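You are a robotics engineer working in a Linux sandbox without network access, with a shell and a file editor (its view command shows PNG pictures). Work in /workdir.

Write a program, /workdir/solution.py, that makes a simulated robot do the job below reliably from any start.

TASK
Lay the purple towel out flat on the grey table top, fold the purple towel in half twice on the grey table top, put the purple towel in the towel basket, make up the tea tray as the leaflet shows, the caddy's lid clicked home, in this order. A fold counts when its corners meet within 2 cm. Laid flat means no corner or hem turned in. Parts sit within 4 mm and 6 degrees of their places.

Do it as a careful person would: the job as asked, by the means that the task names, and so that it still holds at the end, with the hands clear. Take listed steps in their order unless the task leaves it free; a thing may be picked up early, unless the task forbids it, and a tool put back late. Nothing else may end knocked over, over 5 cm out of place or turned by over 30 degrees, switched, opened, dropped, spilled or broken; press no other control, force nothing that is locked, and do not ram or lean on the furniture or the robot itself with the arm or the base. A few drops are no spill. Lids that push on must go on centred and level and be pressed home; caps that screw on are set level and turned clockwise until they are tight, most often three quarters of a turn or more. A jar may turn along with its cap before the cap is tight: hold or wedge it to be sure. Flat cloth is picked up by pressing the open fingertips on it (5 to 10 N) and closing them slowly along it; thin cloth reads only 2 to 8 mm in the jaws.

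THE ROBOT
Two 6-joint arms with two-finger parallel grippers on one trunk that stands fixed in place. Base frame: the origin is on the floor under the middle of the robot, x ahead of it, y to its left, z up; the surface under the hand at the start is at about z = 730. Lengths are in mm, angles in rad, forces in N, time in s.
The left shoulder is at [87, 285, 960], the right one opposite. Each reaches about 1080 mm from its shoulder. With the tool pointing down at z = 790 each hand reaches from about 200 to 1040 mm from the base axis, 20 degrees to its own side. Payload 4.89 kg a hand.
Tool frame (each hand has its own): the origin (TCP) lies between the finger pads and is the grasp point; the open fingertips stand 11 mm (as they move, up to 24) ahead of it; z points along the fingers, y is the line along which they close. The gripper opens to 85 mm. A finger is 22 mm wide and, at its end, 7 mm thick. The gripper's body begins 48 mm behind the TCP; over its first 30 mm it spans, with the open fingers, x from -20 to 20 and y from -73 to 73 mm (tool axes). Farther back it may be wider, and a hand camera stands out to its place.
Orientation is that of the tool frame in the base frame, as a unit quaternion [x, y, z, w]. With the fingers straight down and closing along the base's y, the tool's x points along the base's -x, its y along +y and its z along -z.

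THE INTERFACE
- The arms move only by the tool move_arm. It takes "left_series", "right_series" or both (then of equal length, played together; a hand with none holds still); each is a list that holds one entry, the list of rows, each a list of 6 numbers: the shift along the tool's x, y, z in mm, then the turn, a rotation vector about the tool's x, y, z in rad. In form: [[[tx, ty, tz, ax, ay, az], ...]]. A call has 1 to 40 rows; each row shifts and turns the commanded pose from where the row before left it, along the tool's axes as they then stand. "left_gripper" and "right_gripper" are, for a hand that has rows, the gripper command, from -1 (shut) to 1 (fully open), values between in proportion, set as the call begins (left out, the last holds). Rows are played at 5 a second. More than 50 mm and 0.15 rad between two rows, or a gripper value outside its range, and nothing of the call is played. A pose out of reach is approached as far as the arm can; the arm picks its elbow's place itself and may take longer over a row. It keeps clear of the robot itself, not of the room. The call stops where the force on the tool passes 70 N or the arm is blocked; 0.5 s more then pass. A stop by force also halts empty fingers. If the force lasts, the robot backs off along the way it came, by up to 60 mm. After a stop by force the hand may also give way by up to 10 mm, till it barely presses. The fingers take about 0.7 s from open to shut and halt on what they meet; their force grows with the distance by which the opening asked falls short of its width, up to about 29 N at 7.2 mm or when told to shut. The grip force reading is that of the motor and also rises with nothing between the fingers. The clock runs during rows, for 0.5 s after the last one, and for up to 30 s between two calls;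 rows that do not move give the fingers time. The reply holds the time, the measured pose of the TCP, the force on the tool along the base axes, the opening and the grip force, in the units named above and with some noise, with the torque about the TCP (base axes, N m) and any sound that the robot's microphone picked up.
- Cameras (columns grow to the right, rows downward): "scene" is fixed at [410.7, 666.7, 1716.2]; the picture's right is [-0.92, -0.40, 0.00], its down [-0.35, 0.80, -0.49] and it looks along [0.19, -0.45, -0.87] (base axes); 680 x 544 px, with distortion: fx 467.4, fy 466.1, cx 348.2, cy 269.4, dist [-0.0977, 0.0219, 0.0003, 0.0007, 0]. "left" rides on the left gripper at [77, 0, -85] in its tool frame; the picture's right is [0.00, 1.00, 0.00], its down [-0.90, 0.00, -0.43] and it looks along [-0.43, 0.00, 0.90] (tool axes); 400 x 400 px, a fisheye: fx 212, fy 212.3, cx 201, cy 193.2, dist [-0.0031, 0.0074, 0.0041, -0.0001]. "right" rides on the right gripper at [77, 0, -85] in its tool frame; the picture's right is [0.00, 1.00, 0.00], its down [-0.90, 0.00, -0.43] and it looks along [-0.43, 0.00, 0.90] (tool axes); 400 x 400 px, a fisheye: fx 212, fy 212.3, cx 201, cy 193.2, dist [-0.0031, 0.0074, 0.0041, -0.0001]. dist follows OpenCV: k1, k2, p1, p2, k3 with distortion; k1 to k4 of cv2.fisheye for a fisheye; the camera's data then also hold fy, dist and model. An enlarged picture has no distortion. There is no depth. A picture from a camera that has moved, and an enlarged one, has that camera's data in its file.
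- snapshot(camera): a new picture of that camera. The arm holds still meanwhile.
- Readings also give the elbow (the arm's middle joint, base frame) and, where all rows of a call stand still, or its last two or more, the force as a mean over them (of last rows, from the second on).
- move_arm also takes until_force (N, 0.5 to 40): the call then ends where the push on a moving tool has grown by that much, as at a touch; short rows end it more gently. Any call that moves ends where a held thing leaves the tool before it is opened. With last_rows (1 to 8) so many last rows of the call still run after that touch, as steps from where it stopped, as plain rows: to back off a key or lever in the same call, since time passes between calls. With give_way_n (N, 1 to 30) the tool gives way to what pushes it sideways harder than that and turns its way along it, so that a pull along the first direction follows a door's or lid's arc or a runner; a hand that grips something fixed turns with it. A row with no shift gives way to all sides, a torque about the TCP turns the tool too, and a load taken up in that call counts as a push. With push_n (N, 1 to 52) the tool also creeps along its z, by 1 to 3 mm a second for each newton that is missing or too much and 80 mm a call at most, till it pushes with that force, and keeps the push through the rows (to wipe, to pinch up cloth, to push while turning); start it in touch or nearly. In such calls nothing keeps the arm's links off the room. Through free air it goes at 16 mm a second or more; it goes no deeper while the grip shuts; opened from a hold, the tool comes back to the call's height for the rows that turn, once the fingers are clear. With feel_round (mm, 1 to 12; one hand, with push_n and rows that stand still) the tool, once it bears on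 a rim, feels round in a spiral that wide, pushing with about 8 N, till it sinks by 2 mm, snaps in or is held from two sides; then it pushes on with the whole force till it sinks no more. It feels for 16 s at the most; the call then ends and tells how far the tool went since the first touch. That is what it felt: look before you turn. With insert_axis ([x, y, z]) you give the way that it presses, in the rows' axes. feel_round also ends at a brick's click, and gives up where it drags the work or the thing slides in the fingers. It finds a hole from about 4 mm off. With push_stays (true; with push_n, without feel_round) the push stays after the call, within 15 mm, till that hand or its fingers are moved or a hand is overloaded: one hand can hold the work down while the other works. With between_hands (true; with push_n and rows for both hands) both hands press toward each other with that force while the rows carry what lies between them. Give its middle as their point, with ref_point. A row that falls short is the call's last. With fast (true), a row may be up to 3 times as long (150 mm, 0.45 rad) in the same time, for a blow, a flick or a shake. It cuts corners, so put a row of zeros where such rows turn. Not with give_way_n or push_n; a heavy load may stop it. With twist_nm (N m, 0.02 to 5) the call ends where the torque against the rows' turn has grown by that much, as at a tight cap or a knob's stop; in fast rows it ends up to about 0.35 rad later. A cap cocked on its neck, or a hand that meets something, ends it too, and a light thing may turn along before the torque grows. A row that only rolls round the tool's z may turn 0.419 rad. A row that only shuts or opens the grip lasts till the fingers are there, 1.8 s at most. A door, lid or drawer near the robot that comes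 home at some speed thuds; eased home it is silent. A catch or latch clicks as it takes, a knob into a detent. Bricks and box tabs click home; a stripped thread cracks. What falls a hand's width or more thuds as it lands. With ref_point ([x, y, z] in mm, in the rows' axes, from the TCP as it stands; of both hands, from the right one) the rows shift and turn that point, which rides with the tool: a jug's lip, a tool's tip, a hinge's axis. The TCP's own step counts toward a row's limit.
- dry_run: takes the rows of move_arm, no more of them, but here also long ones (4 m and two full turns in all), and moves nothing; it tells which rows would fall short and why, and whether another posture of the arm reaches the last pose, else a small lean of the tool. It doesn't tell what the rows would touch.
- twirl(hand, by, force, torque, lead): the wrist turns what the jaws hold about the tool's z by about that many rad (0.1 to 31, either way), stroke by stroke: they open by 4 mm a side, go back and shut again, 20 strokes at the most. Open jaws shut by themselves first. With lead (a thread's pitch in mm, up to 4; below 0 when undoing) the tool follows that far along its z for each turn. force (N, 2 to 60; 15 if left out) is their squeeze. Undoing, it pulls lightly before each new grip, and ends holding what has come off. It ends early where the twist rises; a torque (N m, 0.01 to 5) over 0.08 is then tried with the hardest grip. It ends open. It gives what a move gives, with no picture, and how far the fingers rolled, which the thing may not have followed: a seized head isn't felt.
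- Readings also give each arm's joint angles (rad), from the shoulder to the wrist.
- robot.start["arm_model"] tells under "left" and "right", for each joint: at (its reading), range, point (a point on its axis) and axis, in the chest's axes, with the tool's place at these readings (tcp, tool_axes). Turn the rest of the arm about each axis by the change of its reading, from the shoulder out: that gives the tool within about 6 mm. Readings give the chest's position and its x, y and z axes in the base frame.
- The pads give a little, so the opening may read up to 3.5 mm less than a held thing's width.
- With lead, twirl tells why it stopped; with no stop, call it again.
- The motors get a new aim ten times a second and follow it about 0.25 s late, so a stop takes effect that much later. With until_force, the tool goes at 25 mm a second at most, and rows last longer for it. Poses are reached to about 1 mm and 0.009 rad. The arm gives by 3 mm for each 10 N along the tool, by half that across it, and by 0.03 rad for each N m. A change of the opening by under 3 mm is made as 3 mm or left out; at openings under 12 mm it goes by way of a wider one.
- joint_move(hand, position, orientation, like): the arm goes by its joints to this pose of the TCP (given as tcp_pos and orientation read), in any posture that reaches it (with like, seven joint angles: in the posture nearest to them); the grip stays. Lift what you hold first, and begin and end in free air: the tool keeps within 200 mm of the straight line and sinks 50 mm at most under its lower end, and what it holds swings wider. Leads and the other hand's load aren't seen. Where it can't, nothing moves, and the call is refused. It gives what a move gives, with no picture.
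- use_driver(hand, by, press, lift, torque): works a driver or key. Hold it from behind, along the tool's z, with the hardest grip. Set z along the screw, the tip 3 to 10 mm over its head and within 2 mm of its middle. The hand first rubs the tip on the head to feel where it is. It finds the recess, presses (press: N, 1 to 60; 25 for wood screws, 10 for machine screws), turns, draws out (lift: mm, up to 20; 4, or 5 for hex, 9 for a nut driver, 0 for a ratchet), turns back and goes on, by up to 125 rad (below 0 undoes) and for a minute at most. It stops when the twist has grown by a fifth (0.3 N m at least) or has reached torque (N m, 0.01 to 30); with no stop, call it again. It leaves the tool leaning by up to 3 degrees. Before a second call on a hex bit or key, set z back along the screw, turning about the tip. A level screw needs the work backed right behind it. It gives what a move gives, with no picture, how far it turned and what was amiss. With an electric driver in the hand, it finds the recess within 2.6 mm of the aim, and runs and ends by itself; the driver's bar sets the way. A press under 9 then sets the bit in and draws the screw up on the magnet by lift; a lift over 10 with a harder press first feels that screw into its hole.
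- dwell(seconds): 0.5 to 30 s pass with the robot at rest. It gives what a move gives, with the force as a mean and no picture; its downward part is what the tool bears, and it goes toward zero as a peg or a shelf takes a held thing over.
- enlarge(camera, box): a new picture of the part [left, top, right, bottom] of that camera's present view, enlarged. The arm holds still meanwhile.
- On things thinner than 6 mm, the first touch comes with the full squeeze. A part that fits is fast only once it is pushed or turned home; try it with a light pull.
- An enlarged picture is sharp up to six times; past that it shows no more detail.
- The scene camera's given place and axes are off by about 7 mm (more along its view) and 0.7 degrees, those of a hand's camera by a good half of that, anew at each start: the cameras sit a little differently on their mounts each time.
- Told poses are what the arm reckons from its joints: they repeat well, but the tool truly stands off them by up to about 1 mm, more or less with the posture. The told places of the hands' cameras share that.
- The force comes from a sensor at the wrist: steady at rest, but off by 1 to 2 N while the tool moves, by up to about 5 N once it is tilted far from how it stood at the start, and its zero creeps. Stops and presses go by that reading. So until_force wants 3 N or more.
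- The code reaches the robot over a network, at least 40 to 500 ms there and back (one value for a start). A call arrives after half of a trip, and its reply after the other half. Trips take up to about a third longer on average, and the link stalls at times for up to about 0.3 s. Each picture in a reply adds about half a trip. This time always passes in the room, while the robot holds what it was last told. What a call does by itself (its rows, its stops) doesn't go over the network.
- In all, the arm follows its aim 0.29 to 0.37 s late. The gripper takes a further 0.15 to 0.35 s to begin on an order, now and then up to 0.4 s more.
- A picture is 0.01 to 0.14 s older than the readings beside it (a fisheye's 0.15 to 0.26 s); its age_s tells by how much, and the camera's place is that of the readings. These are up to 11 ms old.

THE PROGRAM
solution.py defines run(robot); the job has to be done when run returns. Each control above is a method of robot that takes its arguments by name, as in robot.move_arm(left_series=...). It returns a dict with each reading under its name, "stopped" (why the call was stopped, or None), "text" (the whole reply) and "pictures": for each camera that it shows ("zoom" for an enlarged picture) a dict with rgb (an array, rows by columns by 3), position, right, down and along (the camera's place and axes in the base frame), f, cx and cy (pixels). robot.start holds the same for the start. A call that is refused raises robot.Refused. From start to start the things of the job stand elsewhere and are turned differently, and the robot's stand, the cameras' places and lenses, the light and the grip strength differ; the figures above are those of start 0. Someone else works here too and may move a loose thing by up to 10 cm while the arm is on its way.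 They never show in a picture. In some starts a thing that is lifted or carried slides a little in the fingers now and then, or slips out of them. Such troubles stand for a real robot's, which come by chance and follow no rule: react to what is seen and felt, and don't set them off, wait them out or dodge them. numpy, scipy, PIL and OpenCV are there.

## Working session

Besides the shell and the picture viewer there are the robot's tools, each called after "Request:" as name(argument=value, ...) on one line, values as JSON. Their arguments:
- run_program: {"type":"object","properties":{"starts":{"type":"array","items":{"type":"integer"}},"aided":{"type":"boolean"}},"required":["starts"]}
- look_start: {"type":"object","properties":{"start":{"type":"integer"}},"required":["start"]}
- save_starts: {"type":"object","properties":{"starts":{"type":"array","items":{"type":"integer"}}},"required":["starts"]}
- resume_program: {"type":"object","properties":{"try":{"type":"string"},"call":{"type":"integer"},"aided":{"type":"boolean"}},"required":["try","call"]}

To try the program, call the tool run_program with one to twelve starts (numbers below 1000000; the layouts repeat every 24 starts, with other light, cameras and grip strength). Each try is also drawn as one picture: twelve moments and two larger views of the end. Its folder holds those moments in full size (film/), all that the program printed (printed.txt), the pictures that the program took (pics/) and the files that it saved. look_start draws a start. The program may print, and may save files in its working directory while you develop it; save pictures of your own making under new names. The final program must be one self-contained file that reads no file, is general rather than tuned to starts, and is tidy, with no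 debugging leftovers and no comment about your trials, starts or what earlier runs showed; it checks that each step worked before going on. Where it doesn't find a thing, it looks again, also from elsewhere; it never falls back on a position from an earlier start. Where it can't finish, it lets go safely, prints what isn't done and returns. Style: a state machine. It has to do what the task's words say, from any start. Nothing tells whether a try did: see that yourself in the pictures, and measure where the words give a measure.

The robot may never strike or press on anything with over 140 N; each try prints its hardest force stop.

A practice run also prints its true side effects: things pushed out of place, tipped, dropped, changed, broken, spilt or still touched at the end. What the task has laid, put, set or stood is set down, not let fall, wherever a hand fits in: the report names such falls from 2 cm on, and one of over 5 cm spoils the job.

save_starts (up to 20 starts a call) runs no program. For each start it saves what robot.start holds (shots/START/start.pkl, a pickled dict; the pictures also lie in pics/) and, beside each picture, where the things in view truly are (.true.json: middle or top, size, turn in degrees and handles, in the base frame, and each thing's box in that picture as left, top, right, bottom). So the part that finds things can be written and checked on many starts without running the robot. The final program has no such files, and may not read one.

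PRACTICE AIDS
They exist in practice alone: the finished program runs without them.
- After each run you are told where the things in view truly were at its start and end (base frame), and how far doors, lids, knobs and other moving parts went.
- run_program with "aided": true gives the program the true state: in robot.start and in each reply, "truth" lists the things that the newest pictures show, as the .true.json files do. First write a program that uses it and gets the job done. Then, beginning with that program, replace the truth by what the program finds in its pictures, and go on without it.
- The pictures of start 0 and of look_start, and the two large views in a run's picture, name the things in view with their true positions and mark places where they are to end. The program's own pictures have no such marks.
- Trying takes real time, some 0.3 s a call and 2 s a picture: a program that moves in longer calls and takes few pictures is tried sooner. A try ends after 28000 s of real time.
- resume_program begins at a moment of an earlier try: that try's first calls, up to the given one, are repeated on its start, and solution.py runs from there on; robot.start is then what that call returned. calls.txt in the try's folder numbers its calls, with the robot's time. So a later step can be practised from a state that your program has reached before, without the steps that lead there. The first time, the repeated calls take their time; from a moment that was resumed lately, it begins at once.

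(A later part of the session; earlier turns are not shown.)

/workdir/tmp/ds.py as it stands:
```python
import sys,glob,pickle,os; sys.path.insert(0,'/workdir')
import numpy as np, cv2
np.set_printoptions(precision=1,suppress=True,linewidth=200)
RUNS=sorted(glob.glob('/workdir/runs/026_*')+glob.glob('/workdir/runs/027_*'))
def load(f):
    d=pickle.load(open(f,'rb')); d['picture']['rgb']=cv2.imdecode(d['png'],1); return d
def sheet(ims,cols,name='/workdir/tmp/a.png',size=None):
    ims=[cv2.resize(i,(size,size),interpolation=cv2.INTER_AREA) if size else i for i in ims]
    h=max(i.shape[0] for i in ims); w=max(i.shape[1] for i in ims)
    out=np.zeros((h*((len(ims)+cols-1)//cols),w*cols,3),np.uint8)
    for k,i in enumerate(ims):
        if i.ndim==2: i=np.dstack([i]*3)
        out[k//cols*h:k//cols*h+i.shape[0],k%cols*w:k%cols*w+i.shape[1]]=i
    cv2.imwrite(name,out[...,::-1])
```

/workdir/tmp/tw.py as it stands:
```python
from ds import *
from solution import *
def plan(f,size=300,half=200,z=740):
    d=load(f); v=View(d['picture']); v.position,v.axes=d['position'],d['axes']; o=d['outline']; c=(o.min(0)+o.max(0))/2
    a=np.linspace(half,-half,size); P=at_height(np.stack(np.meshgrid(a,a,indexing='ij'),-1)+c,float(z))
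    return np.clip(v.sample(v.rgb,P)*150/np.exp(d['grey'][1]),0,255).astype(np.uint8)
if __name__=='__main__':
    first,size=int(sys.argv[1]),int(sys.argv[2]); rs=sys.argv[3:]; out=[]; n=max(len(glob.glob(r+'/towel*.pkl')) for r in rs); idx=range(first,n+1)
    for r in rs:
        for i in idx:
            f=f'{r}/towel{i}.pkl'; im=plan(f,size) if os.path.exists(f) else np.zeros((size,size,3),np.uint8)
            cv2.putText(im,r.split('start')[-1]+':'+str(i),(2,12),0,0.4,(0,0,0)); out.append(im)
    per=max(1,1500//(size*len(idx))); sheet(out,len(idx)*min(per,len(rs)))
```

Request:
run_program(starts=[196,199,201,202,194,195,198,204], aided=true)

```text
start 196: the program ran to its end; ended at 764 s after 323 calls; force stops 0; side effects: none; picture: runs/066_start196/film.png
truly, at the start (base frame, mm): purple towel middle [727.0, 30.0, 750.0], its own corners [[628.0, 75.0, 738.0], [678.0, -32.0, 733.0], [704.0, -94.0, 738.0], [837.0, 146.0, 739.0]], 31% lying open; grey table top top [908.0, 20.0, 730.0], turned -90.0 degrees; chaki basket top [882.0, -326.0, 734.0], turned -91.0 degrees; lacquer tea tray middle [665.0, 364.0, 740.0], turned -99.0 degrees; clay teapot middle [925.0, 502.0, 762.0], turned 129.0 degrees; tea strainer middle [861.0, 266.0, 749.0], turned -153.0 degrees; clay teapot lid middle [979.0, 253.0, 744.0], turned -86.0 degrees; copper caddy middle [621.0, -169.0, 762.0], turned -172.0 degrees; inner caddy lid middle [704.0, -169.0, 739.0], turned 53.0 degrees; celadon cup middle [958.0, 116.0, 758.0], turned 9.0 degrees; celadon cup middle [748.0, 158.0, 758.0], turned 132.0 degrees; wrapped sweet middle [931.0, -117.0, 738.0], turned -109.0 degrees; outer caddy lid middle [656.0, -343.0, 745.0], turned 53.0 degrees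; towel basket middle [882.0, -326.0, 744.0], turned -91.0 degrees
truly, at the end (base frame, mm): purple towel middle [761.0, -6.0, 748.0], its own corners [[797.0, 46.0, 733.0], [599.0, -12.0, 733.0], [763.0, -32.0, 776.0], [742.0, 12.0, 764.0]], 28% lying open; grey table top top [908.0, 20.0, 730.0], turned -90.0 degrees; chaki basket top [882.0, -326.0, 734.0], turned -91.0 degrees; lacquer tea tray middle [665.0, 364.0, 740.0], turned -99.0 degrees; clay teapot middle [925.0, 502.0, 762.0], turned 129.0 degrees; tea strainer middle [861.0, 266.0, 749.0], turned -153.0 degrees; clay teapot lid middle [979.0, 253.0, 744.0], turned -86.0 degrees; copper caddy middle [618.0, 630.0, 762.0], turned -112.0 degrees; inner caddy lid middle [595.0, -270.0, 739.0], turned 43.0 degrees; celadon cup middle [935.0, 370.0, 758.0], turned 30.0 degrees; celadon cup middle [833.0, 371.0, 758.0], turned -177.0 degrees; wrapped sweet middle [776.0, 567.0, 738.0], turned -74.0 degrees; outer caddy lid middle [656.0, -343.0, 745.0], turned 53.0 degrees
Trouble in 'spread': stopped in row 10 (left hand): the held thing left the tool; the commanded pose is now the measured one.
Not done: teapot, strainer, teapot lid, caddy, inner lid, outer lid, cup, cup, sweet.

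start 199: the program ran to its end; ended at 765 s after 334 calls; force stops 0; side effects: none; picture: runs/066_start199/film.png
truly, at the start (base frame, mm): purple towel middle [725.0, -16.0, 751.0], its own corners [[630.0, 29.0, 735.0], [676.0, -78.0, 733.0], [692.0, -132.0, 733.0], [847.0, 85.0, 738.0]], 35% lying open; grey table top top [908.0, -80.0, 730.0], turned -90.0 degrees; chaki basket top [898.0, -437.0, 734.0], turned -94.0 degrees; lacquer tea tray middle [657.0, 296.0, 740.0], turned -93.0 degrees; clay teapot middle [991.0, 361.0, 762.0], turned -144.0 degrees; tea strainer middle [844.0, 234.0, 749.0], turned -160.0 degrees; clay teapot lid middle [922.0, -6.0, 744.0], turned 21.0 degrees; copper caddy middle [690.0, -417.0, 762.0], turned -128.0 degrees; inner caddy lid middle [719.0, -273.0, 739.0], turned 11.0 degrees; celadon cup middle [960.0, -103.0, 758.0], turned 55.0 degrees; celadon cup middle [804.0, 102.0, 758.0], turned 168.0 degrees; wrapped sweet middle [846.0, -214.0, 738.0], turned 0.0 degrees; outer caddy lid middle [683.0, -626.0, 745.0], turned -118.0 degrees
truly, at the end (base frame, mm): purple towel middle [734.0, -55.0, 735.0], its own corners [[832.0, -177.0, 733.0], [881.0, 99.0, 733.0], [569.0, 86.0, 734.0], [580.0, -128.0, 740.0]], 84% lying open; grey table top top [908.0, -80.0, 730.0], turned -90.0 degrees; chaki basket top [898.0, -437.0, 734.0], turned -94.0 degrees; lacquer tea tray middle [657.0, 296.0, 740.0], turned -93.0 degrees; clay teapot middle [991.0, 361.0, 762.0], turned -144.0 degrees; tea strainer middle [844.0, 234.0, 749.0], turned -160.0 degrees; clay teapot lid middle [885.0, 479.0, 745.0], turned 51.0 degrees; copper caddy middle [690.0, -417.0, 762.0], turned -128.0 degrees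; inner caddy lid middle [719.0, -273.0, 739.0], turned 11.0 degrees; celadon cup middle [785.0, 499.0, 758.0], turned 102.0 degrees; celadon cup middle [824.0, 339.0, 758.0], turned -111.0 degrees; wrapped sweet middle [602.0, -299.0, 738.0], turned 0.0 degrees; outer caddy lid middle [683.0, -626.0, 745.0], turned -118.0 degrees
Trouble in 'make_room': the sweet is not where it was.
Not done: teapot, strainer, teapot lid, caddy, inner lid, outer lid, cup, cup, sweet.

start 201: the program ran to its end; ended at 644 s after 267 calls; force stops 0; side effects: none; picture: runs/066_start201/film.png
truly, at the start (base frame, mm): purple towel middle [680.0, 120.0, 749.0], its own corners [[588.0, 166.0, 733.0], [633.0, 61.0, 733.0], [658.0, -2.0, 738.0], [801.0, 230.0, 738.0]], 34% lying open; grey table top top [858.0, 120.0, 730.0], turned -90.0 degrees; chaki basket top [816.0, -243.0, 734.0], turned 87.0 degrees; lacquer tea tray middle [625.0, 459.0, 740.0], turned -83.0 degrees; clay teapot middle [970.0, 496.0, 762.0], turned -78.0 degrees; tea strainer middle [640.0, 246.0, 749.0], turned 113.0 degrees; clay teapot lid middle [843.0, 357.0, 744.0], turned 6.0 degrees; copper caddy middle [534.0, 37.0, 762.0], turned -64.0 degrees; inner caddy lid middle [621.0, -279.0, 739.0], turned 130.0 degrees; celadon cup middle [854.0, 181.0, 758.0], turned 143.0 degrees; celadon cup middle [903.0, 51.0, 758.0], turned 21.0 degrees; wrapped sweet middle [912.0, -47.0, 738.0], turned -76.0 degrees; outer caddy lid middle [538.0, -297.0, 745.0], turned -175.0 degrees; towel basket middle [816.0, -243.0, 744.0], turned 87.0 degrees
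truly, at the end (base frame, mm): purple towel middle [712.0, 75.0, 736.0], its own corners [[714.0, -47.0, 743.0], [792.0, 241.0, 743.0], [559.0, 209.0, 734.0], [625.0, -101.0, 733.0]], 68% lying open; grey table top top [858.0, 120.0, 730.0], turned -90.0 degrees; chaki basket top [816.0, -243.0, 734.0], turned 87.0 degrees; lacquer tea tray middle [625.0, 459.0, 740.0], turned -83.0 degrees; clay teapot middle [970.0, 496.0, 762.0], turned -78.0 degrees; tea strainer middle [822.0, 455.0, 749.0], turned -177.0 degrees; clay teapot lid middle [843.0, 357.0, 744.0], turned 6.0 degrees; copper caddy middle [803.0, 575.0, 762.0], turned -14.0 degrees; inner caddy lid middle [621.0, -279.0, 739.0], turned 130.0 degrees; celadon cup middle [924.0, 274.0, 758.0], turned 153.0 degrees; celadon cup middle [583.0, -167.0, 758.0], turned 1.0 degrees; wrapped sweet middle [912.0, -47.0, 738.0], turned -76.0 degrees; outer caddy lid middle [538.0, -297.0, 745.0], turned -175.0 degrees
Not done: teapot, strainer, teapot lid, caddy, inner lid, outer lid, cup, cup, sweet.

start 202: the program ran to its end; ended at 703 s after 270 calls; force stops 0; side effects: none; picture: runs/066_start202/film.png
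truly, at the start (base frame, mm): purple towel middle [700.0, 85.0, 750.0], its own corners [[597.0, 112.0, 735.0], [659.0, 17.0, 733.0], [686.0, -35.0, 733.0], [796.0, 216.0, 739.0]], 34% lying open; grey table top top [908.0, 20.0, 730.0], turned -90.0 degrees; chaki basket top [827.0, -322.0, 734.0], turned -135.0 degrees; lacquer tea tray middle [652.0, 333.0, 740.0], turned -91.0 degrees; clay teapot middle [860.0, 522.0, 762.0], turned -168.0 degrees; tea strainer middle [808.0, 301.0, 749.0], turned 18.0 degrees; clay teapot lid middle [920.0, 47.0, 744.0], turned -90.0 degrees; copper caddy middle [594.0, -56.0, 762.0], turned 38.0 degrees; inner caddy lid middle [624.0, -241.0, 739.0], turned 102.0 degrees; celadon cup middle [904.0, 247.0, 758.0], turned 77.0 degrees; celadon cup middle [897.0, -60.0, 758.0], turned -66.0 degrees; wrapped sweet middle [990.0, -39.0, 738.0], turned 91.0 degrees; outer caddy lid middle [629.0, -426.0, 745.0], turned -175.0 degrees; towel basket middle [827.0, -322.0, 744.0], turned -135.0 degrees
truly, at the end (base frame, mm): purple towel middle [653.0, 24.0, 736.0], its own corners [[486.0, -32.0, 669.0], [605.0, 148.0, 733.0], [884.0, 34.0, 743.0], [587.0, -9.0, 755.0]], 45% lying open; grey table top top [908.0, 20.0, 730.0], turned -90.0 degrees; chaki basket top [827.0, -322.0, 734.0], turned -135.0 degrees; lacquer tea tray middle [652.0, 333.0, 740.0], turned -91.0 degrees; clay teapot middle [860.0, 522.0, 762.0], turned -168.0 degrees; tea strainer middle [808.0, 301.0, 749.0], turned 18.0 degrees; clay teapot lid middle [920.0, 273.0, 745.0], turned -79.0 degrees; copper caddy middle [622.0, 554.0, 762.0], turned 98.0 degrees; inner caddy lid middle [624.0, -241.0, 739.0], turned 102.0 degrees; celadon cup middle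 [859.0, 393.0, 758.0], turned 76.0 degrees; celadon cup middle [940.0, 434.0, 758.0], turned -45.0 degrees; wrapped sweet middle [990.0, -39.0, 738.0], turned 91.0 degrees; outer caddy lid middle [629.0, -426.0, 745.0], turned -175.0 degrees
Trouble in 'spread': stopped in row 10 (right hand): the held thing left the tool; the commanded pose is now the measured one.
Not done: teapot, strainer, teapot lid, caddy, inner lid, outer lid, cup, cup, sweet.

start 194: the program ran to its end; ended at 1182 s after 550 calls; force stops 0; side effects: none; picture: runs/066_start194/film.png
truly, at the start (base frame, mm): purple towel middle [653.0, -30.0, 751.0], its own corners [[558.0, 7.0, 736.0], [610.0, -97.0, 733.0], [636.0, -155.0, 738.0], [763.0, 86.0, 739.0]], 31% lying open; grey table top top [808.0, -80.0, 730.0], turned -90.0 degrees; chaki basket top [713.0, -440.0, 734.0], turned -77.0 degrees; lacquer tea tray middle [568.0, 216.0, 740.0], turned -77.0 degrees; clay teapot middle [835.0, 325.0, 762.0], turned 38.0 degrees; tea strainer middle [742.0, 176.0, 749.0], turned -90.0 degrees; clay teapot lid middle [878.0, 175.0, 744.0], turned -175.0 degrees; copper caddy middle [514.0, -300.0, 762.0], turned 29.0 degrees; inner caddy lid middle [501.0, -606.0, 739.0], turned 164.0 degrees; celadon cup middle [830.0, -12.0, 758.0], turned -121.0 degrees; celadon cup middle [548.0, -204.0, 758.0], turned 43.0 degrees; wrapped sweet middle [886.0, -197.0, 738.0], turned 127.0 degrees; outer caddy lid middle [471.0, -508.0, 745.0], turned -155.0 degrees; towel basket middle [713.0, -440.0, 744.0], turned -77.0 degrees
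truly, at the end (base frame, mm): purple towel middle [714.0, -449.0, 748.0], its own corners [[635.0, -402.0, 737.0], [625.0, -391.0, 758.0], [626.0, -388.0, 744.0], [634.0, -382.0, 738.0]], 26% lying open; grey table top top [808.0, -80.0, 730.0], turned -90.0 degrees; chaki basket top [713.0, -440.0, 734.0], turned -77.0 degrees; lacquer tea tray middle [563.0, 218.0, 740.0], turned -76.0 degrees; clay teapot middle [551.0, 273.0, 770.0], turned -78.0 degrees; tea strainer middle [574.0, 266.0, 781.0], turned -100.0 degrees; clay teapot lid middle [574.0, 266.0, 807.0], turned -165.0 degrees; copper caddy middle [619.0, 163.0, 770.0], turned 69.0 degrees; celadon cup middle [548.0, 132.0, 766.0], turned -141.0 degrees; celadon cup middle [518.0, 192.0, 766.0], turned 13.0 degrees; wrapped sweet middle [886.0, -198.0, 738.0], turned 125.0 degrees; outer caddy lid middle [619.0, 163.0, 804.0], turned -87.0 degrees; towel basket middle [713.0, -440.0, 744.0], turned -77.0 degrees
Planning anew: the teapot sits too far off its place.
Trouble in 'assemble': the outer lid is not where it was.
Trouble in 'assemble': the place for the sweet is not where it was.
Trouble in 'assemble': the place for the sweet is not where it was.
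Trouble in 'assemble': the place for the sweet is not where it was.
Trouble in 'assemble': the place for the sweet is not where it was.
Giving up: too many tries at 'survey'.
Not done: sweet.

start 195: the program ran to its end; ended at 1135 s after 510 calls; force stops 0; side effects: none; picture: runs/066_start195/film.png
truly, at the start (base frame, mm): purple towel middle [730.0, 70.0, 749.0], its own corners [[638.0, 116.0, 733.0], [683.0, 11.0, 733.0], [708.0, -52.0, 738.0], [851.0, 180.0, 738.0]], 34% lying open; grey table top top [908.0, 70.0, 730.0], turned -90.0 degrees; chaki basket top [800.0, -264.0, 734.0], turned -101.0 degrees; lacquer tea tray middle [662.0, 348.0, 740.0], turned -86.0 degrees; clay teapot middle [867.0, 432.0, 762.0], turned 80.0 degrees; tea strainer middle [815.0, 268.0, 749.0], turned -4.0 degrees; clay teapot lid middle [914.0, 292.0, 744.0], turned 158.0 degrees; copper caddy middle [580.0, 45.0, 762.0], turned -122.0 degrees; inner caddy lid middle [687.0, -526.0, 739.0], turned -52.0 degrees; celadon cup middle [928.0, 49.0, 758.0], turned 124.0 degrees; celadon cup middle [905.0, 168.0, 758.0], turned -113.0 degrees; wrapped sweet middle [936.0, -92.0, 738.0], turned -151.0 degrees; outer caddy lid middle [595.0, -249.0, 745.0], turned 26.0 degrees; towel basket middle [800.0, -264.0, 744.0], turned -101.0 degrees
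truly, at the end (base frame, mm): purple towel middle [806.0, -269.0, 748.0], its own corners [[731.0, -320.0, 737.0], [719.0, -328.0, 761.0], [710.0, -318.0, 741.0], [718.0, -320.0, 737.0]], 26% lying open; grey table top top [908.0, 70.0, 730.0], turned -90.0 degrees; chaki basket top [800.0, -264.0, 734.0], turned -101.0 degrees; lacquer tea tray middle [664.0, 348.0, 740.0], turned -87.0 degrees; clay teapot middle [662.0, 402.0, 770.0], turned -85.0 degrees; tea strainer middle [685.0, 393.0, 781.0], turned 35.0 degrees; clay teapot lid middle [684.0, 393.0, 807.0], turned 168.0 degrees; copper caddy middle [709.0, 283.0, 770.0], turned -102.0 degrees; inner caddy lid middle [709.0, 283.0, 805.0], turned 57.0 degrees; celadon cup middle [633.0, 266.0, 766.0], turned 104.0 degrees; celadon cup middle [615.0, 330.0, 766.0], turned -53.0 degrees; wrapped sweet middle [602.0, 407.0, 746.0], turned -87.0 degrees; outer caddy lid middle [709.0, 283.0, 804.0], turned 69.0 degrees
Trouble in 'make_room': the caddy is not where it was.
Trouble in 'assemble': stopped in row 9 (left hand): the held thing left the tool; the commanded pose is now the measured one.
Planning anew: the sweet does not go into its place.
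The job is done.

start 198: the program ran to its end; ended at 940 s after 418 calls; force stops 0; side effects: none; picture: runs/066_start198/film.png
truly, at the start (base frame, mm): purple towel middle [655.0, -44.0, 750.0], its own corners [[565.0, 11.0, 733.0], [596.0, -102.0, 733.0], [620.0, -160.0, 737.0], [784.0, 50.0, 738.0]], 31% lying open; grey table top top [808.0, -30.0, 730.0], turned -90.0 degrees; chaki basket top [762.0, -380.0, 734.0], turned -113.0 degrees; lacquer tea tray middle [594.0, 337.0, 740.0], turned -87.0 degrees; clay teapot middle [942.0, 362.0, 762.0], turned -48.0 degrees; tea strainer middle [646.0, 116.0, 749.0], turned -102.0 degrees; clay teapot lid middle [741.0, 134.0, 744.0], turned -170.0 degrees; copper caddy middle [549.0, -233.0, 762.0], turned 161.0 degrees; inner caddy lid middle [512.0, -121.0, 739.0], turned 167.0 degrees; celadon cup middle [820.0, -59.0, 758.0], turned -90.0 degrees; celadon cup middle [875.0, 133.0, 758.0], turned -70.0 degrees; wrapped sweet middle [773.0, -175.0, 738.0], turned -26.0 degrees; outer caddy lid middle [610.0, -576.0, 745.0], turned -4.0 degrees; towel basket middle [762.0, -380.0, 744.0], turned -113.0 degrees
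truly, at the end (base frame, mm): purple towel middle [769.0, -386.0, 749.0], its own corners [[686.0, -420.0, 737.0], [672.0, -423.0, 760.0], [663.0, -415.0, 742.0], [676.0, -419.0, 739.0]], 26% lying open; grey table top top [808.0, -30.0, 730.0], turned -90.0 degrees; chaki basket top [762.0, -380.0, 734.0], turned -113.0 degrees; lacquer tea tray middle [592.0, 337.0, 740.0], turned -87.0 degrees; clay teapot middle [590.0, 391.0, 770.0], turned -85.0 degrees; tea strainer middle [612.0, 384.0, 781.0], turned -55.0 degrees; clay teapot lid middle [611.0, 384.0, 807.0], turned -150.0 degrees; copper caddy middle [639.0, 273.0, 770.0], turned -159.0 degrees; inner caddy lid middle [639.0, 274.0, 805.0], turned -154.0 degrees; celadon cup middle [543.0, 320.0, 766.0], turned -21.0 degrees; celadon cup middle [561.0, 255.0, 766.0], turned -90.0 degrees; wrapped sweet middle [529.0, 395.0, 746.0], turned -87.0 degrees; outer caddy lid middle [639.0, 273.0, 804.0], turned 68.0 degrees
The job is done.

start 204: the program ran to its end; ended at 997 s after 438 calls; force stops 0; side effects: none; picture: runs/066_start204/film.png
truly, at the start (base frame, mm): purple towel middle [625.0, 20.0, 750.0], its own corners [[524.0, 44.0, 734.0], [593.0, -53.0, 733.0], [632.0, -109.0, 737.0], [709.0, 156.0, 739.0]], 34% lying open; grey table top top [858.0, -30.0, 730.0], turned -90.0 degrees; chaki basket top [779.0, -388.0, 734.0], turned -93.0 degrees; lacquer tea tray middle [600.0, 270.0, 740.0], turned -94.0 degrees; clay teapot middle [902.0, 382.0, 762.0], turned -170.0 degrees; tea strainer middle [782.0, 182.0, 749.0], turned 176.0 degrees; clay teapot lid middle [903.0, 159.0, 744.0], turned -88.0 degrees; copper caddy middle [553.0, -242.0, 762.0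], turned -40.0 degrees; inner caddy lid middle [604.0, -373.0, 739.0], turned -38.0 degrees; celadon cup middle [856.0, 14.0, 758.0], turned 114.0 degrees; celadon cup middle [901.0, -127.0, 758.0], turned 179.0 degrees; wrapped sweet middle [758.0, -218.0, 738.0], turned -4.0 degrees; outer caddy lid middle [585.0, -529.0, 745.0], turned 78.0 degrees; towel basket middle [779.0, -388.0, 744.0], turned -93.0 degrees
truly, at the end (base frame, mm): purple towel middle [785.0, -390.0, 747.0], its own corners [[720.0, -460.0, 737.0], [710.0, -460.0, 762.0], [700.0, -461.0, 743.0], [709.0, -461.0, 738.0]], 26% lying open; grey table top top [858.0, -30.0, 730.0], turned -90.0 degrees; chaki basket top [779.0, -388.0, 734.0], turned -93.0 degrees; lacquer tea tray middle [599.0, 270.0, 740.0], turned -94.0 degrees; clay teapot middle [603.0, 325.0, 770.0], turned -95.0 degrees; tea strainer middle [622.0, 312.0, 781.0], turned -154.0 degrees; clay teapot lid middle [623.0, 313.0, 807.0], turned -68.0 degrees; copper caddy middle [635.0, 201.0, 770.0], turned 2.0 degrees; inner caddy lid middle [635.0, 200.0, 805.0], turned -29.0 degrees; celadon cup middle [548.0, 258.0, 766.0], turned 165.0 degrees; celadon cup middle [558.0, 192.0, 766.0], turned -139.0 degrees; wrapped sweet middle [542.0, 336.0, 746.0], turned -94.0 degrees; outer caddy lid middle [635.0, 201.0, 804.0], turned 106.0 degrees
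Planning anew: the cup does not go into its place.
The job is done.
```

```bash
cd /workdir; cat tmp/fs.py | head -30; cd tmp; python3 fs.py '066_*'; for s in 196 199 201 202; do echo -- $s; sed -n '/UNDO/,$p' ../runs/066_start$s/log.txt | grep -E "pinched|TROUBLE" | cut -c1-60 | tr '\n' ' '; done;  python3 tw.py 5 150 ../runs/066_start{196,199,201,202}
```

```text
"""corner statistics per stage, in the pad's frame"""
import re,glob,sys,numpy as np
np.set_printoptions(precision=0,suppress=True,linewidth=200)
def turned(p,a): c,s=np.cos(np.radians(a)),np.sin(np.radians(a)); return p@np.array([[c,s],[-s,c]])
def ang(v): return np.degrees(np.arctan2(v[1],v[0]))
rows={}
for d in sorted(sum((glob.glob('/workdir/runs/'+p) for p in sys.argv[1:]),[])):
    L=open(d+'/log.txt').read().split('\n'); state=None; order=None; sil=None
    for l in L:
        if l.startswith('==='): state=l.split()[1]
        m=re.match(r'  \* tidy\? \d (\[\[.*?\]\])',l)
        if m: sil=np.array(eval(m[1]))
        m=re.match(r'TOWEL folds (\d) (\w+) spread \d+ (\[\[.*?\]\])',l)
        if not m: continue
        k=np.array(eval(m[3]),float); f=int(m[1])
        if f==0:
            if m[2]=='ok':
                order=[np.argmax(k[:,:2]@v) for v in ((-1,1),(-1,-1),(1,-1),(1,1))]; k0=k[order]; rot=ang(k0[0]-k0[1])-90
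                print(d[-11:],'flat rot %.0f'%rot,'sides',np.linalg.norm(k0-np.roll(k0,-1,0),axis=1))
            continue
        if order is None: continue
        k=k[order]
        if f==1:
            r=[turned(k[3,:2]-k[0,:2],-rot),turned(k[2,:2]-k[1,:2],-rot)]
            print('     ',state,m[2],'FL-NL',r[0],'FR-NR',r[1],'max %.0f'%max(map(np.linalg.norm,r))); rows.setdefault(state,[]).append(np.ravel(r))
        else:
            if sil is not None:
                c=min(sil,key=lambda p:np.linalg.norm(p-k[:,:2].mean(0))); a=ang(sil.mean(0)-c)+45
            r=turned(k[[3,2,1],:2]-k[0,:2],-a); sp=max(np.linalg.norm(p[:2]-q[:2]) for p in k for q in k)
            print('     ',state,m[2],'FL',r[0],'FR',r[1],'NR',r[2],'spread %.0f'%sp,'z',k[[0,3,2,1],2]-730); rows.setdefault(state,[]).append(np.ravel(r))
66_start194 flat rot -6 sides [318. 316. 302. 308.]
      fold_first ok FL-NL [12. 13.] FR-NR [-13.  18.] max 22
      fold_second ok FL [11. 16.] FR [2. 8.] NR [6. 2.] spread 19 z [ 3.  9. 13. 31.]
      turn_pad ok FL [12. 16.] FR [3. 8.] NR [5. 1.] spread 20 z [ 3.  8. 13. 30.]
      stow ok FL [ 3. 20.] FR [-6. 16.] NR [-7. 13.] spread 20 z [ 7.  8. 14. 28.]
66_start195 flat rot -2 sides [317. 313. 304. 311.]
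      fold_first ok FL-NL [9. 0.] FR-NR [-1.  7.] max 9
      fold_second ok FL [4. 6.] FR [ 2. 15.] NR [3. 0.] spread 15 z [ 3. 10. 21. 32.]
      turn_pad ok FL [4. 7.] FR [ 2. 15.] NR [3. 1.] spread 16 z [ 3.  8. 12. 31.]
      stow ok FL [-3. 13.] FR [-3. 21.] NR [-10.  10.] spread 21 z [ 7.  7. 11. 31.]
66_start196 flat rot -3 sides [318. 312. 300. 310.]
      fold_first ok FL-NL [11.  9.] FR-NR [-7. 17.] max 18
66_start198 flat rot -1 sides [316. 309. 310. 315.]
      fold_first ok FL-NL [5. 4.] FR-NR [-7. 10.] max 12
      fold_second ok FL [2. 5.] FR [ 0. 20.] NR [4. 4.] spread 20 z [ 3. 10. 13. 33.]
      turn_pad ok FL [1. 5.] FR [ 0. 20.] NR [3. 4.] spread 20 z [ 3.  9. 12. 32.]
      stow ok FL [-3. 10.] FR [-5. 23.] NR [-8. 12.] spread 24 z [ 7.  9. 12. 30.]
66_start199 flat rot -1 sides [316. 313. 305. 310.]
      fold_first ok FL-NL [4. 5.] FR-NR [-4. 11.] max 12
      fold_second ok FL [1. 7.] FR [-3. 10.] NR [ 3. -8.] spread 18 z [ 3.  9. 15. 33.]
66_start201 flat rot -4 sides [317. 312. 306. 311.]
      fold_first ok FL-NL [3. 7.] FR-NR [-10.  13.] max 17
66_start204 flat rot -2 sides [317. 313. 305. 312.]
      fold_first ok FL-NL [4. 6.] FR-NR [-9. 10.] max 13
      fold_second ok FL [1. 7.] FR [ 1. 15.] NR [ 7. -0.] spread 16 z [ 3.  8. 12. 33.]
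      turn_pad ok FL [2. 8.] FR [ 2. 15.] NR [ 8. -2.] spread 18 z [ 3.  8. 12. 32.]
      stow ok FL [-2. 11.] FR [-2. 20.] NR [-1. 10.] spread 20 z [ 7.  8. 13. 32.]
fold_first 7 mean [ 7.  7. -7. 12.] sd [3. 4. 4. 4.]
fold_second 5 mean [ 4.  8.  0. 14.  4. -0.] sd [4. 4. 2. 4. 2. 4.]
turn_pad 4 mean [ 5.  9.  2. 15.  5.  1.] sd [4. 4. 1. 4. 2. 2.]
stow 4 mean [-1. 13. -4. 20. -7. 11.] sd [3. 4. 1. 3. 4. 1.]
-- 196
  * pinched [(6.4, 34.1)]   * pinched [(6.0, 30.6)]   * pinched [(4.4, 43.0)]   * pinched [(4.4, 43.4)]   * pinched [(2.4, 10.0)]   * pinched [(3.2, 5.4)]   * TROUBLE spread stopped in row 10 (left hand): the held t   * pinched [(3.6, 42.8)]   * pinched [(7.2, 36.4)] -- 199
  * pinched [(10.4, 23.7)]   * pinched [(2.9, 27.3)]   * pinched [(4.9, 26.8)]   * pinched [(4.9, 26.4)]   * pinched [(7.5, 15.4)]   * pinched [(4.1, 26.9)]   * pinched [(6.4, 10.2), (5.2, 27.0)]   * pinched [(6.1, 7.9), (6.1, 19.6)] -- 201
  * pinched [(5.2, 37.9)]   * pinched [(7.5, 20.6)]   * pinched [(7.5, 31.9)]   * pinched [(3.6, 38.0), (4.0, 38.0)]   * pinched [(4.4, 37.8)]   * pinched [(6.0, 20.6), (4.0, 11.3)]   * pinched [(8.1, 25.6), (4.4, 37.5)] -- 202
```

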